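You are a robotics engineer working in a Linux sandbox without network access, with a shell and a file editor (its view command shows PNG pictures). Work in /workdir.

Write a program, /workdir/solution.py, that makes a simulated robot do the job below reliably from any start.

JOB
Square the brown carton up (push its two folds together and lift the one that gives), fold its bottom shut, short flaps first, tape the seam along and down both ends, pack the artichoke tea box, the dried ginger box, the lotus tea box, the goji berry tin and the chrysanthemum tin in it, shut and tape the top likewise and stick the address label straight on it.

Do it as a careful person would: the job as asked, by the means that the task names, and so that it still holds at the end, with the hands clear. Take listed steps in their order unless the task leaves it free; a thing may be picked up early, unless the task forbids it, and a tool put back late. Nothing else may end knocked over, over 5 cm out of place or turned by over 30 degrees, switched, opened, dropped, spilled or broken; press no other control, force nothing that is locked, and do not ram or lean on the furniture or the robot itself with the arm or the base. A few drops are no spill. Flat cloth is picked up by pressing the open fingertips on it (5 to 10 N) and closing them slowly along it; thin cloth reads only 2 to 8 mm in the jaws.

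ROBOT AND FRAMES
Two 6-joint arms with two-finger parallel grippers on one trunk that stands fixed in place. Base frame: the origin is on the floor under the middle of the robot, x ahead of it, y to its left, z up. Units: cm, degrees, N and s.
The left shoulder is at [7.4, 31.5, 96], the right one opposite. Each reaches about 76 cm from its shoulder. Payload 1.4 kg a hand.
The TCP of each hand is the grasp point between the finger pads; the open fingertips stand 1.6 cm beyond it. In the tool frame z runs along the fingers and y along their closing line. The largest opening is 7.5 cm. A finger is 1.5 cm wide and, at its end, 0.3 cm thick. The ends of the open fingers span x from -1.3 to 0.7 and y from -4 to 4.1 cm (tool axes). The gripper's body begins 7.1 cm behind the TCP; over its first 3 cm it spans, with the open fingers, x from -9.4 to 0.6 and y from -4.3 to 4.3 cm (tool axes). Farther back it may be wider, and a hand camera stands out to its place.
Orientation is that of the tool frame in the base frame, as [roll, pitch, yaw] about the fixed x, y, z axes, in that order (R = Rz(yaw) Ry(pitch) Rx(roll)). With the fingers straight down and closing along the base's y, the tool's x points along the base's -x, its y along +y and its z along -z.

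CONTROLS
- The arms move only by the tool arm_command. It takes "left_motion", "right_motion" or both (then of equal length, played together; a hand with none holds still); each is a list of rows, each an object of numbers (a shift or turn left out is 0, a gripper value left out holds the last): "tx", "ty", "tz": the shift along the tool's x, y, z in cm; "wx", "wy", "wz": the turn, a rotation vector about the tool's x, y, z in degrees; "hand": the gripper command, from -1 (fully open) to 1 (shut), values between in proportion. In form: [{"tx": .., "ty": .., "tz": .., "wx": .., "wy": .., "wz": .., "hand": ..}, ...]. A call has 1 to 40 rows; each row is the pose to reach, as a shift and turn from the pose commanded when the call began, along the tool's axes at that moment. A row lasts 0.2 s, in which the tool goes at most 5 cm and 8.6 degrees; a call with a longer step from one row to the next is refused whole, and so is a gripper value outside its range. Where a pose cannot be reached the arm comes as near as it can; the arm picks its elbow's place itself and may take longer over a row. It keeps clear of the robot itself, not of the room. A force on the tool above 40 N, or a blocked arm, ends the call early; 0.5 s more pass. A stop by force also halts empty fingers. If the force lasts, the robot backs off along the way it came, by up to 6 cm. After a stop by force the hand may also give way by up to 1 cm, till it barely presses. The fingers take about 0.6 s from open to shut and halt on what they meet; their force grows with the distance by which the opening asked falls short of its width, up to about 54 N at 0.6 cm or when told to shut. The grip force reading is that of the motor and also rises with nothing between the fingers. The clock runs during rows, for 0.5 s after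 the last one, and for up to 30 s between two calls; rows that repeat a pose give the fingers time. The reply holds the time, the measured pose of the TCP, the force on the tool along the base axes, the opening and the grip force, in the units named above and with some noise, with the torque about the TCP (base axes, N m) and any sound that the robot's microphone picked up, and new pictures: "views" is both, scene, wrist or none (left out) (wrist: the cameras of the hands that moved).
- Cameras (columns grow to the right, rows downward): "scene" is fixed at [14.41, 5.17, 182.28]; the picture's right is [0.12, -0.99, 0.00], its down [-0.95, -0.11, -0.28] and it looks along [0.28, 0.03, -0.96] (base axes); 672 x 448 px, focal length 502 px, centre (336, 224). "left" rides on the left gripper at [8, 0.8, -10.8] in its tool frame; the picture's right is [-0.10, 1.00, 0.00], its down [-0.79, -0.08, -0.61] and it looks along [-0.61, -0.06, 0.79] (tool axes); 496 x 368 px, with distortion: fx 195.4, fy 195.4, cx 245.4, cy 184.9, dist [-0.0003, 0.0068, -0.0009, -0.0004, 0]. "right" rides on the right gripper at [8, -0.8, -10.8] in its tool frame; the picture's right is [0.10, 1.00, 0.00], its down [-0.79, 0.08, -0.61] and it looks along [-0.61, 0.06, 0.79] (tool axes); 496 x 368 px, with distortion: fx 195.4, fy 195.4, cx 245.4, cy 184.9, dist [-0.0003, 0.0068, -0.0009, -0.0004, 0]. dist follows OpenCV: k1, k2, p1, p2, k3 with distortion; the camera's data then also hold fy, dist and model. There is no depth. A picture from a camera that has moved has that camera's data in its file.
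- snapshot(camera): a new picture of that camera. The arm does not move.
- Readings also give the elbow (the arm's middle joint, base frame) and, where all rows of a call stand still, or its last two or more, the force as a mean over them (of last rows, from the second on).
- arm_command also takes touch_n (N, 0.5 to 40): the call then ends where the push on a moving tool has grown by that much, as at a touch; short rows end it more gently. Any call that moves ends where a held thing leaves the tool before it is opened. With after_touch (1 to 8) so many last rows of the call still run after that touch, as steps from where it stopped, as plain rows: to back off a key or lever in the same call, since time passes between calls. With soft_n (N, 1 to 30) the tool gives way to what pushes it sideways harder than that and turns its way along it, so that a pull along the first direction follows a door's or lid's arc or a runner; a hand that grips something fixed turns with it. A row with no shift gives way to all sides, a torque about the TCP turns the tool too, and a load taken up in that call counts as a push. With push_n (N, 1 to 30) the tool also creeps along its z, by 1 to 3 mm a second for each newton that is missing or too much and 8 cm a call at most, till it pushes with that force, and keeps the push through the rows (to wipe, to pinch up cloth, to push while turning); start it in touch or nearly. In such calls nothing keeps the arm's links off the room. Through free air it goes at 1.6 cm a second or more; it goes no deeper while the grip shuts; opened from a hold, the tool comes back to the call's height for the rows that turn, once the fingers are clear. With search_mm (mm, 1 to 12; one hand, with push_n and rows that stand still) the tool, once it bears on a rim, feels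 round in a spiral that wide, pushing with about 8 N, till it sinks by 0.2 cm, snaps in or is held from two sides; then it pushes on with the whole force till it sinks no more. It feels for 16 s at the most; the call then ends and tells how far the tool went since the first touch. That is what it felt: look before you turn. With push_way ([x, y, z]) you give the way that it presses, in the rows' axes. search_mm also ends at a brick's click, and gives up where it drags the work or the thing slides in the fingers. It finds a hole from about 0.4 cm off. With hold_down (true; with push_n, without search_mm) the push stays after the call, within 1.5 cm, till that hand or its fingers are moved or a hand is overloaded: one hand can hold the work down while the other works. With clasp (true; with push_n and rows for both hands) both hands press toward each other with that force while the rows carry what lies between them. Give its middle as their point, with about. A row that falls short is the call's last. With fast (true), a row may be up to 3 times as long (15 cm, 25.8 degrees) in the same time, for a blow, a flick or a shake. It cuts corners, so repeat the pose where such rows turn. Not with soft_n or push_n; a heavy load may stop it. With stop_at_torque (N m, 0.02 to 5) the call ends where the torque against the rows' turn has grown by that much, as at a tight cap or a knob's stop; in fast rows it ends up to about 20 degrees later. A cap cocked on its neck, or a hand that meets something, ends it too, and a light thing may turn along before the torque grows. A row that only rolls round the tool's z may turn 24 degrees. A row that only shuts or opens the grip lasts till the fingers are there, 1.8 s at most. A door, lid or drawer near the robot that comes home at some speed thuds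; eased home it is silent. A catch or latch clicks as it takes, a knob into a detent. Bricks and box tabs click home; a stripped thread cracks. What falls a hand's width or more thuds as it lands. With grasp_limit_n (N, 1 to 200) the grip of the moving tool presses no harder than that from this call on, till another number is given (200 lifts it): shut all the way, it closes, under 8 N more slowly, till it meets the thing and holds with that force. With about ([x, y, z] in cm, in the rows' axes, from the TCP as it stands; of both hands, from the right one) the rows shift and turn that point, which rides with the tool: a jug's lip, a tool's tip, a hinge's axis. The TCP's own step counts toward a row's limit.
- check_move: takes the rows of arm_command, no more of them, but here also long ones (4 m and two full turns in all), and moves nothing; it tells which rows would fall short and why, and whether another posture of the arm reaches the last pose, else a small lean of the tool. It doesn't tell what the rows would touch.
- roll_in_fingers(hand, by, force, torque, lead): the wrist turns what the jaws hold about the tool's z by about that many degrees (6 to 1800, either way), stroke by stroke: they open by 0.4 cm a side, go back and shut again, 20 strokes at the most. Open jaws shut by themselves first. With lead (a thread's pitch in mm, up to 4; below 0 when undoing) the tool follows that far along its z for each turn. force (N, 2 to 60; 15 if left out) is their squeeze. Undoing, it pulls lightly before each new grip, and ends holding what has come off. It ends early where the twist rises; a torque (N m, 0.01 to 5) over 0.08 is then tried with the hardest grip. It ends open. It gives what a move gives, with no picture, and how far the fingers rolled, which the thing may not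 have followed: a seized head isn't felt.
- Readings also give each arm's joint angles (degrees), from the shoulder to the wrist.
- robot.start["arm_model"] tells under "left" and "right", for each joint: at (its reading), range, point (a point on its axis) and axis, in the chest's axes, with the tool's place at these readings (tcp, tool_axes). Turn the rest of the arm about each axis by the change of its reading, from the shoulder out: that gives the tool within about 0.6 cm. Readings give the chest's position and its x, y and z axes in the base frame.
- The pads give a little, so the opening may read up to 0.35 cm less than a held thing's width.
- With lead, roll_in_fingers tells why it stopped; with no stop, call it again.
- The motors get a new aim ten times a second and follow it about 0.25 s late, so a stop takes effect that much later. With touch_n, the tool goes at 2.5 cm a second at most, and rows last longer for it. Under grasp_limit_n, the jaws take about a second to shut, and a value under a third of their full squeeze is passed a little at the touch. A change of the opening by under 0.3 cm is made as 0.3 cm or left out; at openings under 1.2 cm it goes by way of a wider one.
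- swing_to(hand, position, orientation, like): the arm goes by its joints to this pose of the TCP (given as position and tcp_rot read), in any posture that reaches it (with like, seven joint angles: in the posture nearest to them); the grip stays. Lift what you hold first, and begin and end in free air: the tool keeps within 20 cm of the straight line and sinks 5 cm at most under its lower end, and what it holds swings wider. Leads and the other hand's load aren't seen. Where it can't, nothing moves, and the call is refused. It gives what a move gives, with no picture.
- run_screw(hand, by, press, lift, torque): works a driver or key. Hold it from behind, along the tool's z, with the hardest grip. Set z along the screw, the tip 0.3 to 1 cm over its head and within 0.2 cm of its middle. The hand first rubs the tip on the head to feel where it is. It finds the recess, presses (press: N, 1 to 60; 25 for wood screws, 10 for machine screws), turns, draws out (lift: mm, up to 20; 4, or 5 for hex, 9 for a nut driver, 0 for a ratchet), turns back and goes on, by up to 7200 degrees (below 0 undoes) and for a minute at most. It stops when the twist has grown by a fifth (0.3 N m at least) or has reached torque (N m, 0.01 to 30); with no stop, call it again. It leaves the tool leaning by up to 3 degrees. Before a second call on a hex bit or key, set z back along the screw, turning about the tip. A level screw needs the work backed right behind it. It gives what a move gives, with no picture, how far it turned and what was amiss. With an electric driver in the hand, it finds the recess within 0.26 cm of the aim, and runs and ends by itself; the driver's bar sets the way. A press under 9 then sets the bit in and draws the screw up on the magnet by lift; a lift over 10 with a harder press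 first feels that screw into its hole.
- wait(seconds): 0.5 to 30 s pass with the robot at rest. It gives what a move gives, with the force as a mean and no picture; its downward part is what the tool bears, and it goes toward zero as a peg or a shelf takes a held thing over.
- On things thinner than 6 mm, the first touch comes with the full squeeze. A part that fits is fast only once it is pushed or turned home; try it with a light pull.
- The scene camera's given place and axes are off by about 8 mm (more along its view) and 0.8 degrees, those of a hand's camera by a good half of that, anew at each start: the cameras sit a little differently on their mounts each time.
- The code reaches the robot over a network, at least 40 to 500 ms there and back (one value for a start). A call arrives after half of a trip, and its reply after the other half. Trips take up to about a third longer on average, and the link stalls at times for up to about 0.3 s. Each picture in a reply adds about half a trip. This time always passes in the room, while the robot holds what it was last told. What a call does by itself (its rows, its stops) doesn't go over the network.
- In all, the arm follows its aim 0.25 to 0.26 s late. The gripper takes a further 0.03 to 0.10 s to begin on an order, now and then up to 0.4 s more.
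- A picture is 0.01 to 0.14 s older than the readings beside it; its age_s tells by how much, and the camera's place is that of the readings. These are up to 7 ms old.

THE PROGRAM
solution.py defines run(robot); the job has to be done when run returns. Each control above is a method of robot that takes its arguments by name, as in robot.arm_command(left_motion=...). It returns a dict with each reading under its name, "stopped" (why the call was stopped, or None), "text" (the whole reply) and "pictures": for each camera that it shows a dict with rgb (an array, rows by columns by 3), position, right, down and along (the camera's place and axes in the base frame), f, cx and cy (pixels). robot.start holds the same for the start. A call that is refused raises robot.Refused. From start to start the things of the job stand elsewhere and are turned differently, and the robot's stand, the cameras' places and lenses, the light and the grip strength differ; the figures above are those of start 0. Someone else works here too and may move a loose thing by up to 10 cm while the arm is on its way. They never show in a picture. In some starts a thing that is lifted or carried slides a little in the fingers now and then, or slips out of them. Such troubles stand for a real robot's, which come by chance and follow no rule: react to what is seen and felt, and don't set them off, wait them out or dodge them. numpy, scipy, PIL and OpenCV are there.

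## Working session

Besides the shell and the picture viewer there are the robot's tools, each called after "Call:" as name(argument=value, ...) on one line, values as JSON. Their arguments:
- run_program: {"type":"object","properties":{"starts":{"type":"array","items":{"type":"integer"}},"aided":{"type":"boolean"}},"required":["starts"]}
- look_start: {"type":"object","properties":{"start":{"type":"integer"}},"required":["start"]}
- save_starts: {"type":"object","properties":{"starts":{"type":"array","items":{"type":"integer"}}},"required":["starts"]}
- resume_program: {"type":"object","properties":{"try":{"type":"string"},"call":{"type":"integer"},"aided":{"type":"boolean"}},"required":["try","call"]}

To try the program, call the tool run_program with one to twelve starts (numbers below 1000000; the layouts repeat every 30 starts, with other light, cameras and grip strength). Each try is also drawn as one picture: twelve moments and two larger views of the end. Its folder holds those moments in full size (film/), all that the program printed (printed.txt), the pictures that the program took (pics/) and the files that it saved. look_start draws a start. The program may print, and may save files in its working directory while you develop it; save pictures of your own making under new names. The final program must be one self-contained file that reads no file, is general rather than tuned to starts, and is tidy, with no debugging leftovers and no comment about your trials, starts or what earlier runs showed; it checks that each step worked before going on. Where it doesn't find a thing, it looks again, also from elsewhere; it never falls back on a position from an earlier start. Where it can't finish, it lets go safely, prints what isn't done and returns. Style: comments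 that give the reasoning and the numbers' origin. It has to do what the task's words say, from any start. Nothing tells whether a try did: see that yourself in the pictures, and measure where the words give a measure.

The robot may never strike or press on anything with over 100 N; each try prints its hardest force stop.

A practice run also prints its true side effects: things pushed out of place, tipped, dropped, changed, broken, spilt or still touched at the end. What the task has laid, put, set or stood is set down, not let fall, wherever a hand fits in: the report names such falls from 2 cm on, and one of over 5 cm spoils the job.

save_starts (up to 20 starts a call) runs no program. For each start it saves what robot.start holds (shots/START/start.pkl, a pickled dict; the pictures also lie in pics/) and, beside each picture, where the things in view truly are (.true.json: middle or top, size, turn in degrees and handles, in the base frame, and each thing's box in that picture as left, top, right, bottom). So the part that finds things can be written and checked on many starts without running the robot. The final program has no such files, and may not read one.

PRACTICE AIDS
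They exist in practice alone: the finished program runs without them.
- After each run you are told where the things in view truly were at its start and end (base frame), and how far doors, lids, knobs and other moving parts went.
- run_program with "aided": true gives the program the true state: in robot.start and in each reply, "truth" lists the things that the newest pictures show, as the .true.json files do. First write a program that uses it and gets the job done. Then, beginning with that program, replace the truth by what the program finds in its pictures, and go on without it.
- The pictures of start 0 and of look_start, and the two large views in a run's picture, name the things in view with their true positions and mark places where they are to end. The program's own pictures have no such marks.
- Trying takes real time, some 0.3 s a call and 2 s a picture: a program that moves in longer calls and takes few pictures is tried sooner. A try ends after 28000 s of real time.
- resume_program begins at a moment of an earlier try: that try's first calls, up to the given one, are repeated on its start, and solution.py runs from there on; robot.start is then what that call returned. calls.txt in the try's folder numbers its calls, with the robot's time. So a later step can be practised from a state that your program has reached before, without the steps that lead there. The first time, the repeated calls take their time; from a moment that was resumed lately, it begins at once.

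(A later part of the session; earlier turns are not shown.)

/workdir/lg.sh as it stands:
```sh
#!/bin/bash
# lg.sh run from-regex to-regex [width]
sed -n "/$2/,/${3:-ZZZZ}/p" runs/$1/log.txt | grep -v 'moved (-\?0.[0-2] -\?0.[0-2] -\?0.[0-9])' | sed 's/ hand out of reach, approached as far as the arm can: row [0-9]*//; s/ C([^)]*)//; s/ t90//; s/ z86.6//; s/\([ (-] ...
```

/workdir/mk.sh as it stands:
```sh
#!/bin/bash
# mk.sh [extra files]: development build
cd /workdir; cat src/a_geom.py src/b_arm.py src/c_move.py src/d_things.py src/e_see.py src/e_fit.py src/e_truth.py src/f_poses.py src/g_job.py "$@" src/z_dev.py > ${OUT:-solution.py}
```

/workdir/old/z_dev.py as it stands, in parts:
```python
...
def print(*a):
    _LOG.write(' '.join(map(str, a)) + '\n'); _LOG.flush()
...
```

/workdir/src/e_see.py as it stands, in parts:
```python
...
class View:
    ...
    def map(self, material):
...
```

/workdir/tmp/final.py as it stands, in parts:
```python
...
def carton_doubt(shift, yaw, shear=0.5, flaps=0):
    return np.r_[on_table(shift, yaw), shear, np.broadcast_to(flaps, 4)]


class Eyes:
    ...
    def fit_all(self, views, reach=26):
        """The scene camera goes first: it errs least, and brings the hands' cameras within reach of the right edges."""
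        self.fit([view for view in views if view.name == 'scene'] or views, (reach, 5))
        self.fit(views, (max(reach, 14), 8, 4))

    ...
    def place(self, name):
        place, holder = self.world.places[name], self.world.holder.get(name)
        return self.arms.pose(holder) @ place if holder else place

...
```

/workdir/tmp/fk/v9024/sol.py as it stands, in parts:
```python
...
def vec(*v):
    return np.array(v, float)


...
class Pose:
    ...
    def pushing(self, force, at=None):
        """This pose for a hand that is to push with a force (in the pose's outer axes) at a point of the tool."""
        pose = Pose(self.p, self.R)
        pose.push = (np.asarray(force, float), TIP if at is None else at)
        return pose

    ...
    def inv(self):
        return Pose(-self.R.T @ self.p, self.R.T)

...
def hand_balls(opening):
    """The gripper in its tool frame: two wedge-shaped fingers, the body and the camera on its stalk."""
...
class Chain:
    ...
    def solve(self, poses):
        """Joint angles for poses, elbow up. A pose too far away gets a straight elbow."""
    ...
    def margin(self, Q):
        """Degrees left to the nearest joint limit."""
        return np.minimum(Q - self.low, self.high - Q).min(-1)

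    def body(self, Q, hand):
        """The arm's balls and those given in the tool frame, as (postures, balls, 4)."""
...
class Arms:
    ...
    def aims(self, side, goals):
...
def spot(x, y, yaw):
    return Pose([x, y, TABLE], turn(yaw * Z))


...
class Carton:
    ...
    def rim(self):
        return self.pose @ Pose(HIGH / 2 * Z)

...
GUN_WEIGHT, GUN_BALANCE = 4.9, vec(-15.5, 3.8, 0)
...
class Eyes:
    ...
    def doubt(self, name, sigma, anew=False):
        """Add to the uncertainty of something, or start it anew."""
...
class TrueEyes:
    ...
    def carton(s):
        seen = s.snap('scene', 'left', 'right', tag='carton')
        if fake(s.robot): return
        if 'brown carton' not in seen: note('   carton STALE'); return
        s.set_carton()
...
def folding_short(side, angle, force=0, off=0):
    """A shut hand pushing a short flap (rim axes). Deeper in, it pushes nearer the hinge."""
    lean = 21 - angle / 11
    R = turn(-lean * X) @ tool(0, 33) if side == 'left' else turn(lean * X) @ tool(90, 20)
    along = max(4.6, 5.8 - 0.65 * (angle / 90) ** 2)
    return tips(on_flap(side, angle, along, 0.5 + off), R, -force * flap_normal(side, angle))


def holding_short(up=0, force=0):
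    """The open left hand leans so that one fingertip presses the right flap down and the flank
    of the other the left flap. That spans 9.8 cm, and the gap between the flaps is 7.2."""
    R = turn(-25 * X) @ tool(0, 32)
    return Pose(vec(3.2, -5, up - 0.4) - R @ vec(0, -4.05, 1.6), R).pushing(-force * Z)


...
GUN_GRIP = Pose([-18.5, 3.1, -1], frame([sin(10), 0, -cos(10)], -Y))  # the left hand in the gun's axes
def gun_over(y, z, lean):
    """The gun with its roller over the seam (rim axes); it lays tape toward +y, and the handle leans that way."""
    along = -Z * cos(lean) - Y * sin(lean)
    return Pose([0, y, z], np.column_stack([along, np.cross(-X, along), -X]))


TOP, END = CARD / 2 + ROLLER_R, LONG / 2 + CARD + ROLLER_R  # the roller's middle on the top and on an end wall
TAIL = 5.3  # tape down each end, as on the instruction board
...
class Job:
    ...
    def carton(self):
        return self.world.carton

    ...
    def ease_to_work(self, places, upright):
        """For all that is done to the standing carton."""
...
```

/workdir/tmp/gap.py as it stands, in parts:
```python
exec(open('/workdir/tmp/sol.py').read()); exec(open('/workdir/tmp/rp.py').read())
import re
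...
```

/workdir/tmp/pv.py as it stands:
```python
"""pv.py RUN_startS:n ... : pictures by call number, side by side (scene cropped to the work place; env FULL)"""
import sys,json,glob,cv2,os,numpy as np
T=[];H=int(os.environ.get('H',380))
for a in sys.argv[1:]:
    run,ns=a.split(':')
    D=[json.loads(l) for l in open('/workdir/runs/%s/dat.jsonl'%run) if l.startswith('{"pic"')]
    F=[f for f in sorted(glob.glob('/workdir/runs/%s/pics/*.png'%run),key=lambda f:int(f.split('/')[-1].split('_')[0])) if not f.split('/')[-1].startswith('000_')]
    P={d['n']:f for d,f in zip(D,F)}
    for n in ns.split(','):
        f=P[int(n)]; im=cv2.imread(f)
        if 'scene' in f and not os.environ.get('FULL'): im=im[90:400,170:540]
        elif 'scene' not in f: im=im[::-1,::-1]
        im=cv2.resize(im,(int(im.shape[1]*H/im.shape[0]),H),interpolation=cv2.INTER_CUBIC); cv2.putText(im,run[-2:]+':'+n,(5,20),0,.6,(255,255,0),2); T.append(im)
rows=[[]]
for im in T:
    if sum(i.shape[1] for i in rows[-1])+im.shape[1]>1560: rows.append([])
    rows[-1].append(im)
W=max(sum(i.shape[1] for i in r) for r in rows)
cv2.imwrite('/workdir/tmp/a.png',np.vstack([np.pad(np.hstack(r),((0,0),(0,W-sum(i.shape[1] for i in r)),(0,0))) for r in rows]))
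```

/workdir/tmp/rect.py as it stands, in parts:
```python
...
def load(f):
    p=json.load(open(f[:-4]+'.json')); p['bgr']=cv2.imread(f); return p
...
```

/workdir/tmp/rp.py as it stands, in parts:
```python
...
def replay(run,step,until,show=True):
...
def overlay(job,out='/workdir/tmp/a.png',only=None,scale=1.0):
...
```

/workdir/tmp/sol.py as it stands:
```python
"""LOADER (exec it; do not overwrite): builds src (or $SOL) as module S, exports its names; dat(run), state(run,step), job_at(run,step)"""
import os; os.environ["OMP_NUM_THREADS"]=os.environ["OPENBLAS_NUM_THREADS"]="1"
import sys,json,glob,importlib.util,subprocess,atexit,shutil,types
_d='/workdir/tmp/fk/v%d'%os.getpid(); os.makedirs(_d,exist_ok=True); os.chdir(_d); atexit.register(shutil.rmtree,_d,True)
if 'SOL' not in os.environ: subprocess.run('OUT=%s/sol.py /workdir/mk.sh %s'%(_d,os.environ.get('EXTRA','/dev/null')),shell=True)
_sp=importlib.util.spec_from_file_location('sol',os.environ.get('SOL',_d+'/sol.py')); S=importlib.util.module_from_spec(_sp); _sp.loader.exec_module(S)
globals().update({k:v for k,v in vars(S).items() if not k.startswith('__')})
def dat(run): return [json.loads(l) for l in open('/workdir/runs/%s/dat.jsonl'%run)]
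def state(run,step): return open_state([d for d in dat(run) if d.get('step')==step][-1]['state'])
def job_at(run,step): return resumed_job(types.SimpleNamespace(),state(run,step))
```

```bash
cd /workdir; ./lg.sh 039_start109 '== 3 ' '== 4 ' | cut -c1-230 | head -64; ./lg.sh 039_start110 '== 15 ' | cut -c1-200
```

```text
== 3 folding the bottom shut: call 54, clock 84, cpu 14.6
58  see carton q0.68/297  (43.1 -.1 -42.1) sh89 f[-2,4,-4,2] D(-1.1 .2 2.1) bbf=-6
60 pinched |l(-.1 -.1 .2) w0.27 D(-1.1 .2 2.1) bbf=-6
62 rolled right |l(0 .1 .2) w0.27 D(-1.6 .6 4.8) rbf=38 bbf=-6
69  see carton q0.71/331  (43.7 -.1 -39.8) sh86 f[-2,2,-4,16] D(-1.1 .3 1.8) rbf=16 bbf=-6
71 pinched |l(-.1 .1 .2) w0.24 D(-1.1 .8 1.8) rbf=16 bbf=-6
73 rolled left |l(.0 .1 .2) w0.24 D(-.9 .6 2.8) rbf=16 bbf=-6 bw=95 lbf=40
80  see carton q0.73/292  (44.1 -.8 -42.8) sh85 f[-2,16,-4,16] D(-1.1 .2 .8) rbf=16 bbf=-6 bw=95 lbf=17
82 pinched |l(-.1 .0 .3) w0.27 D(-1.1 .5 1.8) rbf=16 bbf=-6 bw=95 lbf=16
89  see carton q0.71/284  (45.8 -1.8 -44.3) sh87 f[-2,16,-5,16] D(-1.2 .3 1.3) rbf=16 bbf=-6 lbf=16
91 pinched |l(0 -.1 .4) w0.27 D(-1.2 .3 1.3) rbf=16 bbf=-6 lbf=16
98  see carton q0.72/288  (47.0 -2.5 -45.0) sh87 f[-2,16,-5,16] D(-1.2 .4 2.0) rbf=16 bbf=-6 lbf=16
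100 pinched |l(-.1 0 .2) w0.24 D(-1.2 .4 1.0) rbf=16 bbf=-6 lbf=17
   >> 104  left (row 11: the arm can't take that pose from this posture; short by 2.4 cm and 1.0 degrees)
   >> 106  left (row 2: the arm can't take that pose from this posture; short by 4.3 cm and 1.0 degrees)
   >> 111  left (row 2: joint 4 at its end (1 is at the shoulder); short by 3.3 cm and 1.0 degrees)
   >> 113  left (row 1: the arm can't take that pose from this posture; short by 3.6 cm and 1.0 degrees)
   >> 118  left (row 2: joint 4 at its end (1 is at the shoulder); short by 1.0 cm and .0 degrees)
   >> 119  left (row 1: the arm can't take that pose from this posture; short by 2.5 cm and 1.0 degrees)
TROUBLE an arm cannot get where it has to go
130  see carton q0.68/295 0/3 (46.9 -3.3 -41.7) sh88 f[-2,18,-4,16] D(-1.2 .5 1.7) rbf=16 bbf=-6 lbf=17
134  see carton q0.72/269  (46.9 -3.2 -41.5) sh88 f[-2,16,-5,15] D(-1.2 .4 1.5) rbf=16 bbf=-6 lbf=17
136 pinched |l(-.1 0 .2) w0.24 D(-1.1 .3 1.5) rbf=16 bbf=-6 lbf=17
143  see carton q0.71/258  (47.7 -3.8 -42.4) sh89 f[-2,16,-6,15] D(-1.1 .3 1.4) rbf=16 bbf=-6 lbf=17
   >> 144  left (row 12: joint 4 at its end (1 is at the shoulder); short by 3.7 cm and 2.0 degrees)
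   >> 146  left (row 1: the arm can't take that pose from this posture; short by 4.0 cm and 2.0 degrees)
   >> 151  left (row 2: the arm can't take that pose from this posture; short by 2.5 cm and 1.0 degrees)
   >> 153  left (row 1: the arm can't take that pose from this posture; short by 4.1 cm and 1.0 degrees)
   >> 158  left (row 2: the arm can't take that pose from this posture; short by 2.1 cm and 1.0 degrees)
   >> 160  left (row 1: the arm can't take that pose from this posture; short by 3.9 cm and 1.0 degrees)
TROUBLE an arm cannot get where it has to go
171  see carton q0.71/288 1/3 (47.7 -3.9 -42.7) sh89 f[-2,18,-4,16] D(-1.2 .4 1.7) rbf=16 bbf=-6 lbf=17
175  see carton q0.74/267  (47.7 -3.8 -42.3) sh89 f[-2,15,-6,15] D(-1.1 .4 1.3) rbf=16 bbf=-6 lbf=17
   >> 176  left (row 7: the arm can't take that pose from this posture; short by 3.3 cm and 3.0 degrees)
   >> 177  left (row 1: the arm can't take that pose from this posture; short by 4.1 cm and 3.0 degrees)
   >> 182  left (row 2: the arm can't take that pose from this posture; short by 2.5 cm and 1.0 degrees)
   >> 183  left (row 1: the arm can't take that pose from this posture; short by 4.0 cm and 2.0 degrees)
   >> 188  left (row 2: the arm can't take that pose from this posture; short by 2.4 cm and .0 degrees)
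   >> 190  left (row 1: the arm can't take that pose from this posture; short by 4.0 cm and 1.0 degrees)
TROUBLE an arm cannot get where it has to go
201  see carton q0.71/293 3/4 (46.1 -2.0 -30.2) sh87 f[-3,18,-4,16] D(-1.2 .7 2.2) rbf=16 bbf=-6 lbf=17
205  see carton q0.77/253  (46.1 -1.9 -30.2) sh87 f[-2,16,-4,16] D(-1.1 .7 2.2) rbf=16 bbf=-6 lbf=17
207 pinched |l(.0 .1 .2) w0.24 D(-1.1 .7 2.2) rbf=16 bbf=-6 lbf=16
214  see carton q0.73/254  (46.8 -2.3 -33.1) sh90 f[-2,15,-5,16] D(-1.1 .6 1.1) rbf=16 bbf=-6 lbf=16
218  see carton q0.70/405  (46.8 -2.4 -33.0) sh90 f[-3,17,-4,16] D(-1.1 .6 1.0) rbf=16 bbf=-6 lbf=16
220 short45 |l(-.1 .3 -.1) |r(-.2 -.3 -.2) D(-1.2 .8 2.0) rbf=43 bbf=-6 lbf=44 (4.3 4.2)
221 short85 |l(0 .4 -.1) |r(-.1 -.2 .2) D(-1.2 .8 2.0) rbf=82 bbf=-6 (4.2 4.4)
222 short126 |l(.0 .5 .2) |r(-.2 -.3 -.1) D(-1.3 .8 2.0) rbf=129 bbf=-6 lbf=128 (4.1 4.1)
227  see carton q0.74/305 0/3 (46.7 -2.3 -32.7) sh91 f[-2,65,-6,66] D(-1.1 .7 1.7) rbf=66 bbf=-6 lbf=65
230 pinched |l(.1 -.2 2.2) |r(.1 -.1 .2) w0.27 D(-1.1 1.2 .7) rbf=75 bbf=-6 lbf=86
231 rolled near |l(-.1 -.2 1.4) |r(.2 .2 .2) w0.27 D(-1.0 1.4 1.7) rbf=83 bbf=-6 fbf=38
233 rolled near |l(-.1 -.1 .0) |r(.7 .4 .1) w0.24 D(-.6 1.5 .7) rbf=86 bbf=-6 fbf=58
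235 unrolled |l(0 -.1 .1) |r(.5 .2 .4) w3.21 D(-.2 1.5 1.7) rbf=87 bbf=-7 fbf=59
236 near90 |l(0 -.1 .1) |r(0 .2 .1) w3.21 D(-.4 1.5 1.7) bbf=-7 6.5
242  see carton q0.69/312 1/4 (47.8 -2.1 -33.4) sh90 f[90,90,-5,90] D(-1.2 .8 2.4) bbf=-7
244 pinched |l(.4 0 .5) |r(-.1 .0 .2) w0.27 D(-1.4 .6 2.4) 
245 rolled far |l(.4 0 .5) |r(-.3 .2 -.1) w0.27 D(-1.5 .8 2.4) bbf=60
247 unrolled |l(.4 -.1 .5) |r(-.3 0 -.1) w3.21 D(-1.7 .8 2.4) bbf=67
248 far90 |l(.4 0 .5) |r(.8 .1 .5) w3.21 D(-1.7 .8 2.4) bbf=85 6.5
249 far90 |l(.4 0 .5) |r(.5 0 .1) w3.21 D(-1.7 .8 2.4)  7.9
253  see carton q0.79/263 1/4 (47.8 -1.9 -35.2) sh90 f[90,90,90,90] D(-1.6 .5 4.2) 
== 4 taping the bottom: call 254, clock 327, cpu 49.5
== 15 smoothing the label: call 443, clock 738, cpu 105.4
   >> 444  head pan, tilt: [1.5, 48.3]
447  see carton q0.00/0 1/6 NO q0.49 D(-.4 .5 1.0)  (41.8 2.1 -33.4) sh91 f[90,90,90,90] D(-.4 .5 .4) t90 
TROUBLE the carton is not as expected
   >> 449  head pan, tilt: [1.5, 48.3]
   >> 450  head pan, tilt: [1.5, 48.3]
453  see carton q0.58/236 1/6 (41.8 2.2 -34.0) sh91 f[90,90,90,90] D(-.4 .4 1.0) 
   >> 454  head pan, tilt: [1.5, 48.3]
457  see carton q0.51/227 0/6 (41.7 2.2 -33.9) sh91 f[90,90,90,90] D(-.4 .5 .9) 
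   >> 458  head pan, tilt: [1.5, 48.3]
   >> 459  head pan, tilt: [1.5, 48.3]
   >> 460  head pan, tilt: [1.5, 48.3]
460 smoothed |l(-.1 .2 -.2) D(-.4 .5 .9) (2.6 .7 10.5) y-89 t0 
   >> 461  head pan, tilt: [1.5, 48.3]
   >> 462  head pan, tilt: [1.5, 48.3]
465  see carton q0.58/235 1/6 (41.7 2.2 -34.0) sh90 f[90,90,90,90] D(-.4 .5 1.0) 
468  see addres q0.87/39  (44.3 .8 84.4 57.3) D(0 .5 .1 -.3)
label off .3 crooked 1.3 True
   >> 469  head pan, tilt: [1.5, 48.3]
== end: call 469, clock 792, cpu 122.4 rest .6
```

```bash
cd /workdir; grep -m3 -n "^place" runs/039_start109/log.txt; grep "^place" runs/039_start*/log.txt | awk -F: '{c[$1]++; a[$1]=a[$1] $2 " "} END{for(k in a) print k, a[k]}' | sed 's/runs.039_start//; s/.log.txt//; s/place//g; s/ease //g' | cut -c1-260; cat > tmp/t.py <<'E'
exec(open('/workdir/tmp/sol.py').read())
job=job_at('039_start109',3); a=job.arms; ch=a.chain['left']; print(ch.low,ch.high)
for p in ((43.1,-.1,-42),(45.8,-1.8,-44.3),(47.7,-3.8,-42.3),(46.8,-2.3,-33)):
    job.carton.place=spot(*p); rim=job.carton.rim
    P=[rim@folding_short('left',16,off=3.5),rim@folding_short('left',0,off=2),rim@folding_short('left',16,4),rim@holding_short(10)]
    print(p, ch.solve(a.aims('left',P))[:,2].round(0), job.ease_to_work([spot(*p)],False))
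for run,step in [(r,s) for r in ('104','102','98','92','108','100') for s in (4,13)]:
    job=job_at('039_start'+run,step); a=job.arms; ch=a.chain['left']; rim=job.carton.rim; o=[]
    a.load['left']=GUN_WEIGHT*Z,GUN_GRIP.inv()@GUN_BALANCE
    for y,z,l,f in ((END+1.2,TOP,90,0),(END,-1.6,94,-6.5),(END,TAIL,92,-6.5),(END+2.5,TAIL,92,0),(END+3,7,45,0)):
        P=(rim@gun_over(y,z,l)@GUN_GRIP).pushing(rim.R@vec(0,f,0),GUN_GRIP.inv().p)
        q=ch.solve(a.aims('left',[P])); b=ch.body(ch.solve([P]),hand_balls(2.2))[0]
        o.append('%s m%.0f h%.1f'%(q[0,[1,2,4,5]].round().astype(int),ch.margin(q)[0],(b[:,2]-b[:,3]).min()-74))
    print(run,step,*o)
E
python3 tmp/t.py
```

```text
12:place (39.4 -4.1 -9.6) ease 2.7
23:place (47.7 -5.9 -17.4) ease 3.0
28:place (43.8 -0.7 -43.8) ease 1.9
109  (39.4 -4.1 -9.6) 2.7  (47.7 -5.9 -17.4) 3.0  (43.8 -0.7 -43.8) 1.9  (41.0 0.6 -45.9) 1.0  (52.7 -6.6 -15.7) 2.9  (42.7 1.3 -37.7) 2.3  (41.1 2.0 -44.2) 1.0 
100  (44.7 1.0 -15.2) 3.0  (50.5 -1.2 -4.3) 3.0  (43.7 -0.2 -42.1) 1.9  (40.0 5.7 -35.4) 1.0  (51.6 -5.5 -18.1) 2.5  (43.3 5.5 -34.1) 2.6  (39.4 3.2 -42.2) 1.0 
93  (35.5 -6.2 -5.3) 2.4  (34.7 -6.2 -3.5) 2.6  (36.9 -5.5 -8.1) 2.3  (35.4 -6.1 -4.8) 2.6  (33.4 -10.6 -0.6) 2.8 
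108  (47.2 -3.5 -16.7) 2.4  (48.3 -9.8 -13.4) 2.7  (46.2 -3.7 -37.0) 1.6  (43.1 -5.0 -38.3) 1.0  (52.7 -9.1 -16.0) 2.5  (46.2 1.5 -38.8) 1.4  (42.5 -1.3 -43.7) 1.0 
98  (40.1 -0.7 -11.0) 2.9  (46.0 -1.4 -20.2) 3.0  (43.7 -0.2 -42.1) 1.9  (42.2 2.4 -42.9) 1.0  (51.3 -5.9 -18.0) 2.5  (42.7 4.9 -34.9) 2.6  (39.6 2.0 -41.9) 1.0 
92  (35.7 -4.9 -4.4) 3.0  (44.6 -2.6 -22.4) 2.1  (43.1 0.9 -34.8) 1.8  (39.7 0.4 -36.9) 1.0  (50.2 -4.0 -18.0) 2.6  (42.4 4.1 -28.6) 1.3  (38.7 2.6 -31.7) 1.0 
91  (35.3 4.2 -2.0) 1.4  (46.1 1.2 -11.2) 2.0  (43.1 0.9 -34.8) 1.8  (40.1 4.6 -28.7) 1.0  (51.0 -4.1 -18.0) 2.7  (42.0 4.4 -31.8) 1.8  (39.2 3.2 -35.2) 1.0 
105  (40.0 -0.7 -7.8) 1.6  (45.6 -1.6 -3.9) 1.3  (43.1 0.9 -34.8) 1.8  (40.8 2.4 -34.4) 1.0  (49.9 -4.2 -16.6) 2.6  (42.2 3.9 -30.0) 1.5  (39.6 2.2 -35.1) 1.0 
104  (43.3 0.3 -18.3) 3.0  (46.7 -1.7 -20.5) 3.0  (43.7 -0.2 -42.1) 1.9  (41.3 2.2 -40.6) 1.0  (52.0 -5.7 -17.7) 2.6  (43.1 5.0 -35.8) 2.8  (39.3 1.7 -37.9) 1.0 
97  (35.4 0.5 -3.1) -0.2  (41.6 -1.8 7.8) 0.3  (40.9 2.6 -24.9) 1.4  (37.7 0.6 -28.4) 1.0  (46.8 -2.2 -1.3) 1.9  (41.1 2.6 -26.8) 0.5  (38.2 1.6 -28.2) 1.0 
102  (41.6 -5.1 -6.3) 3.0  (48.1 -7.7 -12.6) 3.0  (43.8 -0.7 -43.8) 1.9  (41.4 -0.7 -42.5) 1.0  (51.6 -6.1 -18.0) 2.5  (42.3 0.3 -37.5) 2.2  (40.8 0.9 -36.4) 1.0 
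110  (36.1 -2.1 -2.5) 2.2  (46.5 -3.6 -0.5) 1.7  (43.1 0.9 -34.8) 1.8  (40.0 0.9 -35.7) 1.0  (50.2 -3.0 -18.2) 2.5  (41.0 1.6 -33.2) 1.5  (40.2 2.8 -33.2) 1.0 
[-148.          -88.           23.75776955  -88.            2.         -118.        ] [173. 118. 175.  88. 178. 118.]
(43.1, -0.1, -42) [51. 52. 64. 59.] [1.62375964]
(45.8, -1.8, -44.3) [14. 14. 40. 34.] [-1.25]
(47.7, -3.8, -42.3) [14. 14. 14. 14.] [-1.25]
(46.8, -2.3, -33) [50. 52. 60. 42.] [-1.25]
104 4 [64 62 29 92] m26 h16.6 [69 66 24 97] m21 h11.7 [74 64 24 95] m22 h8.7 [78 53 28 94] m24 h8.7 [37 56 37 38] m33 h24.6
104 13 [65 82 25 91] m23 h9.2 [73 82 20 97] m18 h4.3 [79 78 20 94] m18 h1.3 [81 69 24 94] m22 h1.3 [25 92 33 36] m31 h25.6
102 4 [68 54 29 96] m22 h16.6 [ 72  58  24 102] m16 h11.7 [77 56 24 99] m19 h8.7 [83 41 28 99] m17 h8.7 [40 49 37 41] m25 h24.1
102 13 [64 83 30 96] m22 h9.2 [ 72  83  26 101] m17 h4.3 [78 79 26 99] m17 h1.3 [80 71 29 98] m20 h1.3 [25 92 39 42] m37 h25.6
98 4 [63 64 26 92] m24 h16.6 [68 67 22 98] m20 h11.7 [73 66 22 96] m20 h8.7 [77 54 26 95] m23 h8.7 [35 58 35 38] m33 h24.7
98 13 [63 85 24 92] m22 h9.2 [71 85 19 98] m15 h4.2 [77 82 19 96] m14 h1.3 [79 73 23 95] m19 h1.3 [23 94 32 38] m30 h25.7
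92 4 [54 80 30 93] m25 h16.6 [60 82 25 98] m20 h11.7 [65 81 25 96] m21 h8.7 [68 72 29 95] m23 h8.7 [25 73 38 39] m36 h25.4
92 13 [56 99 29 92] m10 h9.2 [65 98 25 98] m2 h4.2 [71 95 25 96] m1 h1.3 [72 88 28 95] m5 h1.3 [ 14 105  39  39] m37 h25.8
108 4 [58 75 35 88] m30 h16.6 [64 77 30 94] m24 h11.7 [69 76 30 92] m26 h8.7 [72 68 34 91] m27 h8.7 [31 66 44 37] m42 h25.1
108 13 [73 64 28 88] m26 h9.2 [80 64 23 94] m21 h4.3 [86 60 23 92] m21 h1.3 [90 47 27 91] m23 h1.3 [34 77 36 34] m34 h24.9
100 4 [63 64 28 93] m25 h16.6 [68 67 24 99] m19 h11.7 [72 66 23 97] m21 h8.7 [77 54 27 96] m22 h8.7 [35 58 36 39] m34 h24.7
100 13 [65 82 25 94] m23 h9.2 [73 81 21 99] m18 h4.3 [78 78 20 97] m17 h1.3 [81 69 24 96] m22 h1.3 [25 91 34 39] m32 h25.6
```

```bash
cd /workdir; cat fk.sh; wc -l tmp/fake*.py; cat tmp/fake.py | head -150
```

```text
#!/bin/bash
cd /workdir; (python3 tmp/fake.py $1 -v > tmp/f1.txt 2>&1 &  python3 tmp/fake.py $2 -v > tmp/f2.txt 2>&1; wait); cat tmp/f1.txt tmp/f2.txt | grep -E "^[0-9]+ t|Error|Trouble|line " | sed 's/fold_long_f/FL/g; s/put_in/PI/g; s/put_gun_bac/PG/g; s/push_folds/PF/g; s/ [A-Za-z]*:arms=[2-9][.0-9]*//g; s/ PI:l.\(10x10x6\|8x5x4\)=0[.0-9]*//g' | cut -c1-${3:-250}
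84 tmp/fake.py
"""offline stand-in: python tmp/fake.py STARTS [-v]: kinematics + clearance only"""
import sys,pickle,json,os,glob,importlib.util,numpy as np,re
d='/workdir/tmp/fk/%d'%os.getpid(); os.makedirs(d,exist_ok=True); os.chdir(d)
sp=importlib.util.spec_from_file_location('sol','/workdir/solution.py'); S=importlib.util.module_from_spec(sp); sp.loader.exec_module(S)
from scipy.spatial.transform import Rotation
S.STIFFNESS=S.STIFFNESS*1e4
class Refused(Exception): pass
def truth(n):
    L=lambda k:{t['name']:t for f in sorted(glob.glob('/workdir/shots/%d/pics/000_*.true.json'%k)) for t in json.load(open(f))['things']}
    T,N=L(n),L(29); sh=np.round((np.array(T['lotus tea box']['centre'])-N['lotus tea box']['centre'])/5)*5 if n not in(2,24) else np.array([-5*(n==2),0,0])
    for k in('red tape gun','brown carton',*S.GOODS):
        if k not in T: T[k]=dict(N[k],centre=(N[k]['centre']+sh).tolist())
    T['back wall']=dict(name='back wall',now=178)
    return [t for k,t in T.items() if not k.startswith('brown carton ')]
class FakeEyes:
    def __init__(s,robot,arms,world):
        s.arms,s.world,s.seen=arms,world,{}; s.T={t['name']:t for t in robot.start['truth']}
        s.mount={h:arms.read[h].inv()@S.View(h,robot.start['pictures'][h]).read for h in S.SIDES}
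    def survey(s):
        S.DEV['T']=dict(s.T); w=s.world; P=w.places
        for k in S.LOOSE: P[k]=S.thing_truth(k)
        P['address label']=S.Pose(P['address label'].p,S.turn(S.wrap(S.yaw_of(P['address label']),180)*S.Z)); P['label feeder']=P['address label']@S.FEEDER_PLACE
        P['table']=S.spot(*(np.round((P['tape gun'].p[:2]-[34.4,14.9])/5)*5+[29.9,47.5]),0); P['instruction board']=P['table']@S.Pose([37.8,-55.1,0])
        w.carton=S.carton_truth(S.Carton(S.spot(42,-6,0))); S.DEV['T']={}; return []
    def look_at_carton(s,*a,**k): s.arms.robot.t+=2; return True
    look_at=look_at_held=look_at_carton
    def doubt(s,*a,**k): pass
    save=restore=doubt
    place=S.Eyes.place
    def shows(s,m,p,n): return np.ones(len(p))
    def tint(s,p,a,n): return np.ones(len(p))
    def sure(s,n): return True
    def take(s,*a): pass
S.Eyes=FakeEyes; S.show_look=S.film=lambda *a:None; S.pack_state=lambda j:None; S.ATTEMPTS=1
class Fake:
    Refused=Refused; FAKE=1
    def __init__(s,n):
        s.start=pickle.load(open('/workdir/shots/%d/start.pkl'%n,'rb')); s.start['truth']=truth(n)
        s.K={h:S.Chain(s.start,h) for h in S.SIDES}; s.T={h:s.K[h].pose(np.array(s.start[h+'_joint angles'])[S.JOINTS]) for h in S.SIDES}; s.w={h:7.5 for h in S.SIDES}; s.t=0
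        s.T={h:S.Pose(s.start[h+'_position'],Rotation.from_euler('xyz',s.start[h+'_tcp_rot'],degrees=True).as_matrix()) for h in S.SIDES}
    def reply(s,text='',stopped=None):
        r=dict(s.start,text=text,stopped=stopped,clock=s.t); r.pop('truth')
        for h in S.SIDES:
            T=s.T[h]; r[h+'_position']=T.p.tolist(); r[h+'_tcp_rot']=Rotation.from_matrix(T.R).as_euler('xyz',degrees=True).tolist(); r[h+'_joint angles']=np.insert(s.K[h].solve([T])[0],2,0).tolist(); r[h+'_width']=s.w[h]
        return r
    def snapshot(s,camera): s.t+=.2; return s.reply()
    def wait(s,seconds): s.t+=seconds; return s.reply()
    def swing_to(s,**k): return s.reply()
    def arm_command(s,left_motion=None,right_motion=None,**kw):
        M={h:m for h,m in(('left',left_motion),('right',right_motion)) if m}; n=len(next(iter(M.values()))); W={}; B={}; w=s.job.world
        f=sys._getframe(); names=[]
        while f: names.append((f.f_code.co_name,f.f_lineno,f.f_locals)); f=f.f_back
        top=[x for x in names if x[2].get('self') is s.job][0]; travel=any(x[0]=='travel' for x in names)
        for h in S.SIDES:
            P=[s.T[h]@S.Pose([r['tx'],r['ty'],r['tz']],S.turn([r['wx'],r['wy'],r['wz']])) for r in M[h]] if h in M else [s.T[h]]*n
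            for a,b in zip([s.T[h]]+P,P):
                dd,an=a.gap(b)
                if dd>5 or an>8.6: raise Refused('long row %s %.1f %.1f'%(h,dd,an))
            s.T[h]=P[-1]
            if h in M and 'hand' in M[h][-1]:
                s.w[h]=(1-M[h][-1]['hand'])*3.75
                if s.w[h]==0 and not travel: s.w[h]={'stand_up':.3,'pinch':.3,'take_gun':2.2,'put_in':S.GRIPPED.get(top[2].get('name')),'take_label':.02}.get(top[0],0)
            Q=s.K[h].solve(P); B[h]=s.K[h].body(Q,np.vstack([S.hand_balls(s.w[h]),s.job.arms.held[h]]))
            if h not in M: continue
            m=np.minimum(Q-s.K[h].low,s.K[h].high-Q).min(0); W['%s j%d'%(h[0],m.argmin()+1)]=(m.min(),4)
            near=[] if travel else {'put_in':[top[2].get('name')],'put_back':[top[2].get('name')],'take_gun':['tape gun'],'reach_for':[top[2].get('name'),'label feeder'],'take_label':['address label','label feeder'],'stick_label':['address label'],'smooth_label':['address label']}.get(top[0],[])
            for b in w.room(without=near): W['%s %s'%(h[0],'x'.join('%.0f'%v for v in b.half*2))]=min(W.get('%s %s'%(h[0],'x'.join('%.0f'%v for v in b.half*2)),(99,0)),(b.gap(B[h][:,4:]).min(),.5))
            if w.carton:
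                W[h[0]+' table']=(w.table().gap(B[h][:,4:]).min(),1 if travel else -1.6)
                if travel: W[h[0]+' carton']=(min(b.gap(B[h][:,4:]).min() for b in w.carton.plates().values()),1)
        W['arms']=(S.gap_between(B['left'],B['right']).min(),3)
        s.t+=.2*n+.8; bad=' '.join('%s=%.1f'%(k,v) for k,(v,lim) in W.items() if v<lim)
        return s.reply('CLEAR %s:%d%s '%(top[0],top[1],'T'*travel)+bad if bad else '')
if __name__=='__main__':
    for n in eval('[%s]'%sys.argv[1]) if ':' not in sys.argv[1] else range(*map(int,sys.argv[1].split(':'))):
        f=Fake(n); S._LOG.seek(0); S._LOG.truncate(); S.DEV.update(n=0,T={})
        try: S.run(f)
        finally:
            L=open('log.txt').read().split('\n'); worst={}
            if '-v' in sys.argv: print('\n'.join(l for l in L if re.search('CLEAR|place|==|route|grasp|TROUBLE|clear',l)))
            for a in L:
                m=re.search(r'CLEAR (\w+):\d+(T?) (.*)',a)
                for k,v in re.findall(r'([a-z]+ ?[\w]*)=(-?[\d.]+)',m[3]) if m else []: key=m[1][:11]+m[2]+':'+k.replace(' ','.'); worst[key]=min(worst.get(key,99),float(v))
            print(n,'t%.0f'%f.t,'E',*[l.split('ease ')[1] for l in L if l.startswith('place')],'G',*[l.split('ease ')[1] for l in L if l.startswith('grasp')],*['%s=%.1f'%k for k in worst.items()],flush=True)
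```

```bash
cd /workdir; grep -c "head pan" runs/03[789]*/log.txt runs/04*/log.txt | grep -v ":0"; grep -n "head pan" runs/039_start110/log.txt | head -3;  ./lg.sh 039_start110 '== 14 ' '== 15 ' | cut -c1-200; python3 - <<'E'
import json,glob
D=[x for x in map(json.loads,open('/workdir/runs/039_start110/dat.jsonl')) if 'r' in x]
for x in D:
    if x['n'] in (1,442,443,444,445): print(x['n'],x['control'],x['extra'],{k:v for k,v in x['r'].items() if 'head' in k or k in('clock','left_elbow','right_elbow')})
F=sorted(glob.glob('/workdir/runs/039_start110/pics/*scene.json'),key=lambda f:int(f.split('/')[-1].split('_')[0]))
for f in F[:1]+F[-8:]:
    c=json.load(open(f)); c=c.get('camera',c); print(f[-15:],c['position'],c['along'])
E
```

```text
runs/039_start110/log.txt:282
1:   >> 1  head pan, tilt: [1.5, 48.3]
3:   >> 2  head pan, tilt: [1.5, 48.3]
13:   >> 6  head pan, tilt: [1.5, 48.3]
== 14 sticking the label on: call 422, clock 703, cpu 100.1
   >> 423  head pan, tilt: [1.5, 48.3]
grasp label 0 ease 5.1
   >> 424  head pan, tilt: [1.5, 48.3]
426  see addres q0.92/55  (49.4 -36.9 81.5 11.6) D(.4 .7 .0 .4)
   >> 427  head pan, tilt: [1.5, 48.3]
427 round |r(-.1 -.1 .3) w3.49 D(-.3 .6 .4) (27.8 -27.6 7.5) y45 t0 
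429  see addres q0.92/64  (49.4 -36.8 81.5 11.5) D(.4 .6 .0 .5)
   >> 430  head pan, tilt: [1.5, 48.3]
430 label |r(.1 .1 .7) D(-.3 .5 .4) (27.9 -27.5 8.3) y45 t0 
   >> 431  head pan, tilt: [1.5, 48.3]
431 peeled |r(.1 .2 -.1) D(-.3 .5 .4) (24.5 -30.8 14.0) y45 t37 
feeder [0.9 .9 .9 .8 .8 .8 .8 .9 .8]
   >> 434  head pan, tilt: [1.5, 48.3]
437  see carton q0.63/210 0/6 (41.8 2.1 -33.4) sh91 f[90,90,90,90] D(-.4 .6 .4) 
437 over |l(-.1 -.3 .1) |r(.3 -.2 .1) D(-.4 .6 .4) (2.9 .4 18.3) y-89 t41 
   >> 438  head pan, tilt: [1.5, 48.3]
438 down |l(0 -.4 .2) |r(.2 .4 .4) D(-.4 .6 .4) (2.6 1.0 11.3) y-89 t1 
   >> 439  head pan, tilt: [1.5, 48.3]
439 held |l(-.1 -.1 .2) |r(.1 .3 .4) D(-.4 .6 .4) (2.5 .9 11.3) y-90 t1 
   >> 440  head pan, tilt: [1.5, 48.3]
   >> 441  head pan, tilt: [1.5, 48.3]
   >> 442  head pan, tilt: [1.5, 48.3]
442 free |l(.0 -.1 -.4) |r(0 .1 -.3) w1.23 D(-.4 .5 .4) (2.6 .7 10.5) y-90 t0 
   >> 443  head pan, tilt: [1.5, 48.3]
== 15 smoothing the label: call 443, clock 738, cpu 105.4
1 wait ['head pan, tilt: [1.5, 48.3]'] {'clock': 1.3, 'left_elbow': [14.5, 39.01, 120.3], 'right_elbow': [10.28, -31.8, 122.29], 'head pan, tilt': [1.5, 48.3]}
442 arm_command ['head pan, tilt: [1.5, 48.3]'] {'clock': 737.4, 'left_elbow': [18.89, 22.51, 119.01], 'right_elbow': [9.92, -29.32, 122.3], 'head pan, tilt': [1.5, 48.3]}
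443 wait ['head pan, tilt: [1.5, 48.3]'] {'clock': 738.5, 'left_elbow': [18.89, 22.51, 119.01], 'right_elbow': [9.92, -29.32, 122.3], 'head pan, tilt': [1.5, 48.3]}
444 arm_command ['head pan, tilt: [1.5, 48.3]'] {'clock': 741.5, 'left_elbow': [18.69, 22.59, 119.1], 'right_elbow': [0.29, -27.7, 121.09], 'head pan, tilt': [1.5, 48.3]}
445 snapshot ['taken'] {}
/000_scene.json [3.94, 0.22, 149.66] [0.6646, 0.017, -0.747]
/458_scene.json [3.94, 0.22, 149.66] [0.6646, 0.0173, -0.747]
/461_scene.json [3.94, 0.22, 149.66] [0.6646, 0.0173, -0.747]
/471_scene.json [3.94, 0.22, 149.66] [0.6646, 0.0173, -0.747]
/474_scene.json [3.94, 0.22, 149.66] [0.6646, 0.0173, -0.747]
/477_scene.json [3.94, 0.22, 149.66] [0.6646, 0.0173, -0.747]
/481_scene.json [3.94, 0.21, 149.66] [0.6646, 0.0173, -0.747]
/489_scene.json [3.94, 0.22, 149.66] [0.6646, 0.0173, -0.747]
/492_scene.json [3.94, 0.22, 149.66] [0.6646, 0.0173, -0.747]
```

```bash
cd /workdir; python3 - <<'E'
import json
D=[json.loads(l) for l in open('/workdir/runs/039_start110/dat.jsonl') if l.startswith('{"pic"')]
print([(d['pic'][0],d['n']) for d in D if d['n']>420])
E
FULL=1 H=400 python3 tmp/pv.py 039_start110:445,446,447,463
```

```text
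[('r', 421), ('s', 425), ('r', 426), ('s', 428), ('r', 429), ('s', 432), ('r', 433), ('s', 435), ('l', 436), ('r', 437), ('s', 445), ('l', 446), ('r', 447), ('s', 448), ('s', 451), ('l', 452), ('r', 453), ('s', 455), ('l', 456), ('r', 457), ('s', 463), ('l', 464), ('r', 465), ('s', 466), ('l', 467), ('r', 468)]
```

View /workdir/tmp/a.png

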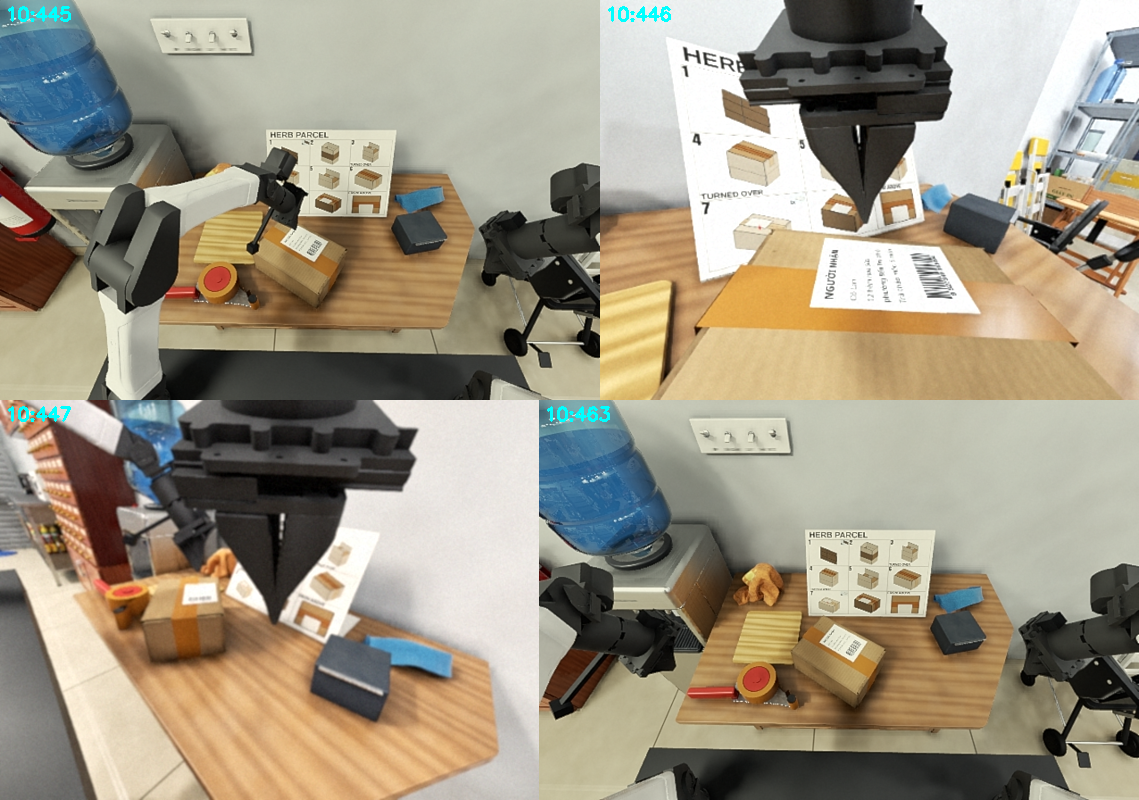

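```bash
cd /workdir; for s in 100 102 104 105 108 109 110 91 92 97 98; do grep -o 'see carton q[0-9.]*' runs/039_start$s/log.txt | sed 's/.*q//' | sort -n | awk -v s=$s '{a[NR]=$1} END{printf "%s: %s %s %s med %s | ", s, a[1],a[2],a[3],a[int(NR/2)]}'; done; echo; cat > tmp/t.py <<'E'
exec(open('/workdir/tmp/sol.py').read()); exec(open('/workdir/tmp/rp.py').read())
job=replay('039_start110',15,448,show=False)
e=job.eyes; e.doubt('carton',carton_doubt(1,4)); e.fit_all(e.views,8)
print(e.casts, e.seen['carton'], job.carton.place.p)
overlay(job,'/workdir/tmp/b.png',only=['carton'])
T=[]
for v in e.views:
    a=(v.map('card')*255).astype(np.uint8); T.append(cv2.resize(a,(int(a.shape[1]*448/a.shape[0]),448)))
im=np.vstack([cv2.imread('/workdir/tmp/b.png'),cv2.cvtColor(np.hstack(T),cv2.COLOR_GRAY2BGR)])
cv2.imwrite('/workdir/tmp/a.png',im)
v=e.views[1]
for name,(x,y) in dict(card=(200,20),card2=(330,20),tape=(350,80),wood=(30,130),wood2=(470,120)).items(): print(name,v.rgb[y,x].round(),(v.chroma[y,x]-v.cast).round(2))
E
python3 tmp/t.py
```

```text
100: 0.51 0.58 0.63 med 0.72 | 102: 0.51 0.63 0.64 med 0.74 | 104: 0.65 0.65 0.66 med 0.74 | 105: 0.57 0.61 0.64 med 0.75 | 108: 0.53 0.66 0.69 med 0.76 | 109: 0.53 0.64 0.68 med 0.73 | 110: 0.00 0.51 0.58 med 0.70 | 91: 0.57 0.62 0.63 med 0.70 | 92: 0.61 0.63 0.64 med 0.72 | 97: 0.58 0.63 0.70 med 0.76 | 98: 0.57 0.62 0.64 med 0.73 | 
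{'scene': array([-0.03969424,  0.06978545]), 'left': array([-0.07585447, -0.03122496]), 'right': array([-0.05120014, -0.00630563])} (np.float64(112.16467837479624), np.float64(222.7)) [41.76228572  2.17916591 74.        ]
card [199. 168. 119.] [0.24 0.38]
card2 [229. 202. 150.] [0.2  0.33]
tape [233. 173.  78.] [0.37 0.82]
wood [72. 73. 72.] [0.07 0.07]
wood2 [208. 165. 116.] [0.31 0.38]
```

View /workdir/tmp/a.png

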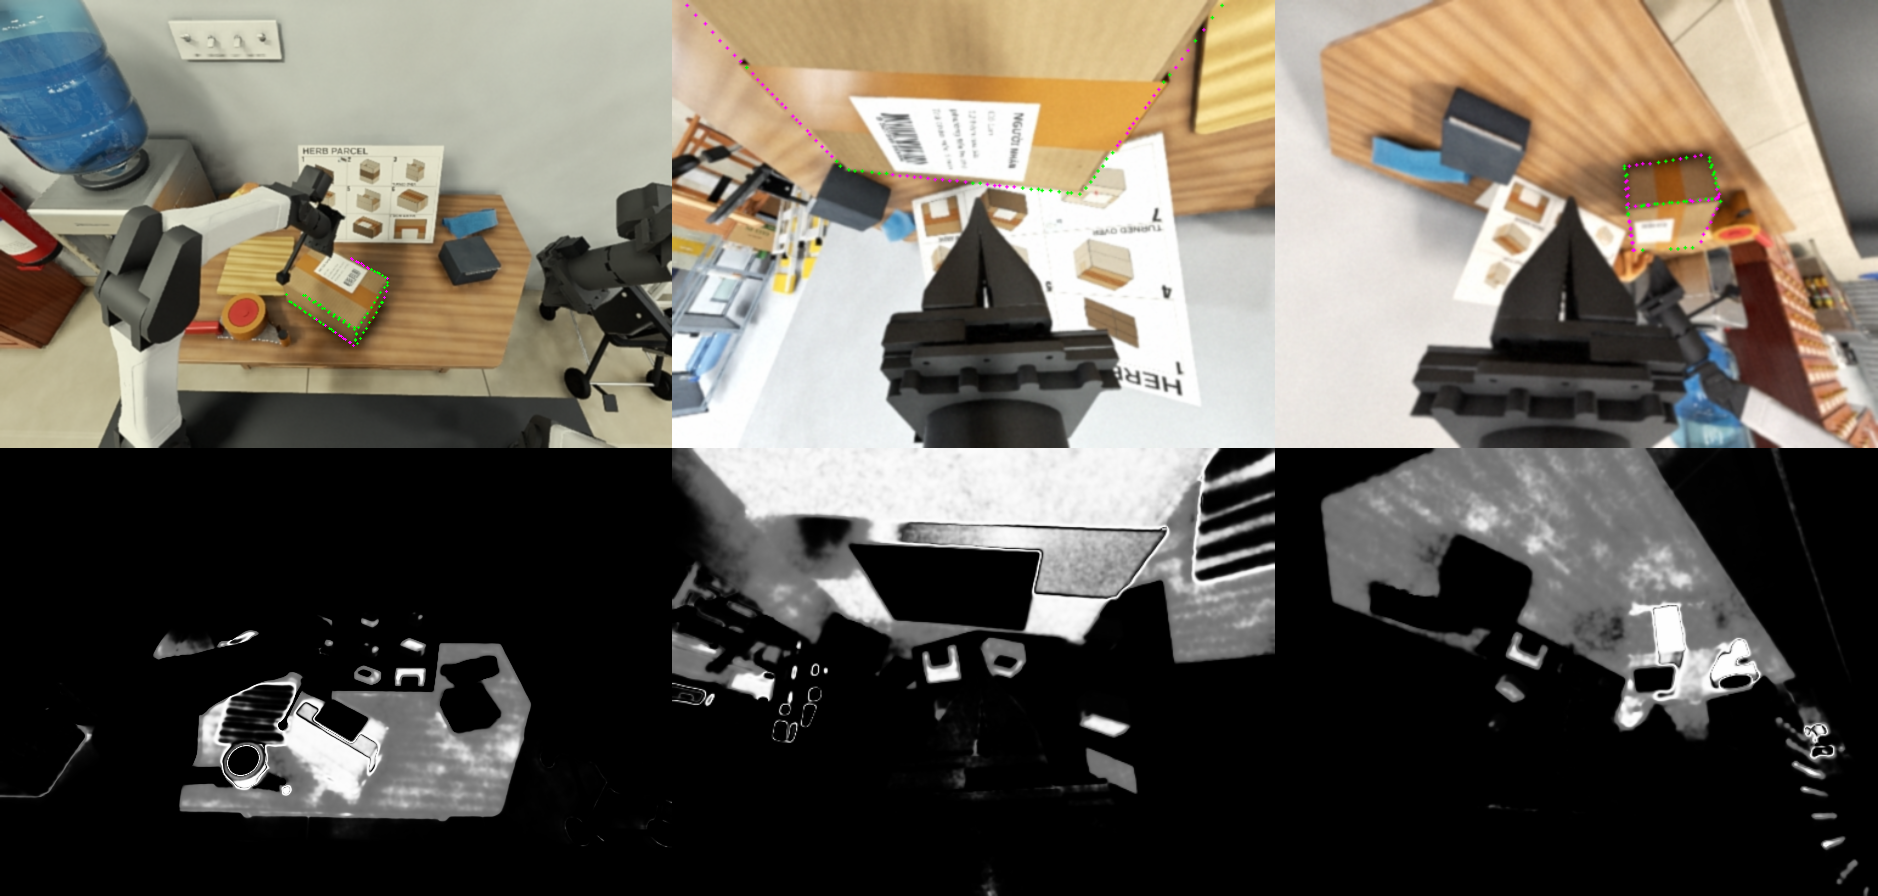

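```bash
cd /workdir; for s in 100 102 104 105 108 109 110 91 92 97 98; do awk -v s=$s '/^== /{st=$2} /see carton q/{q=$4; sub(/q/,"",q); sub(/\/.*/,"",q); k[st]++; if(q+0<0.64) printf "%s:%s.%d=%s ",s,st,k[st],q}' runs/039_start$s/log.txt; echo; done
```

```text
100:14.1=0.63 100:15.1=0.51 100:15.2=0.58 
102:14.1=0.63 102:15.1=0.51 

105:15.1=0.61 105:15.2=0.57 
108:15.1=0.53 
109:15.1=0.53 
110:3.1=0.63 110:4.4=0.63 110:11.1=0.63 110:14.1=0.63 110:15.1=0.00 110:15.2=0.58 110:15.3=0.51 110:15.4=0.58 
91:14.1=0.63 91:15.1=0.57 91:15.2=0.62 
92:15.1=0.61 92:15.2=0.63 
97:15.1=0.58 97:15.2=0.63 
98:15.1=0.57 98:15.2=0.62 
```

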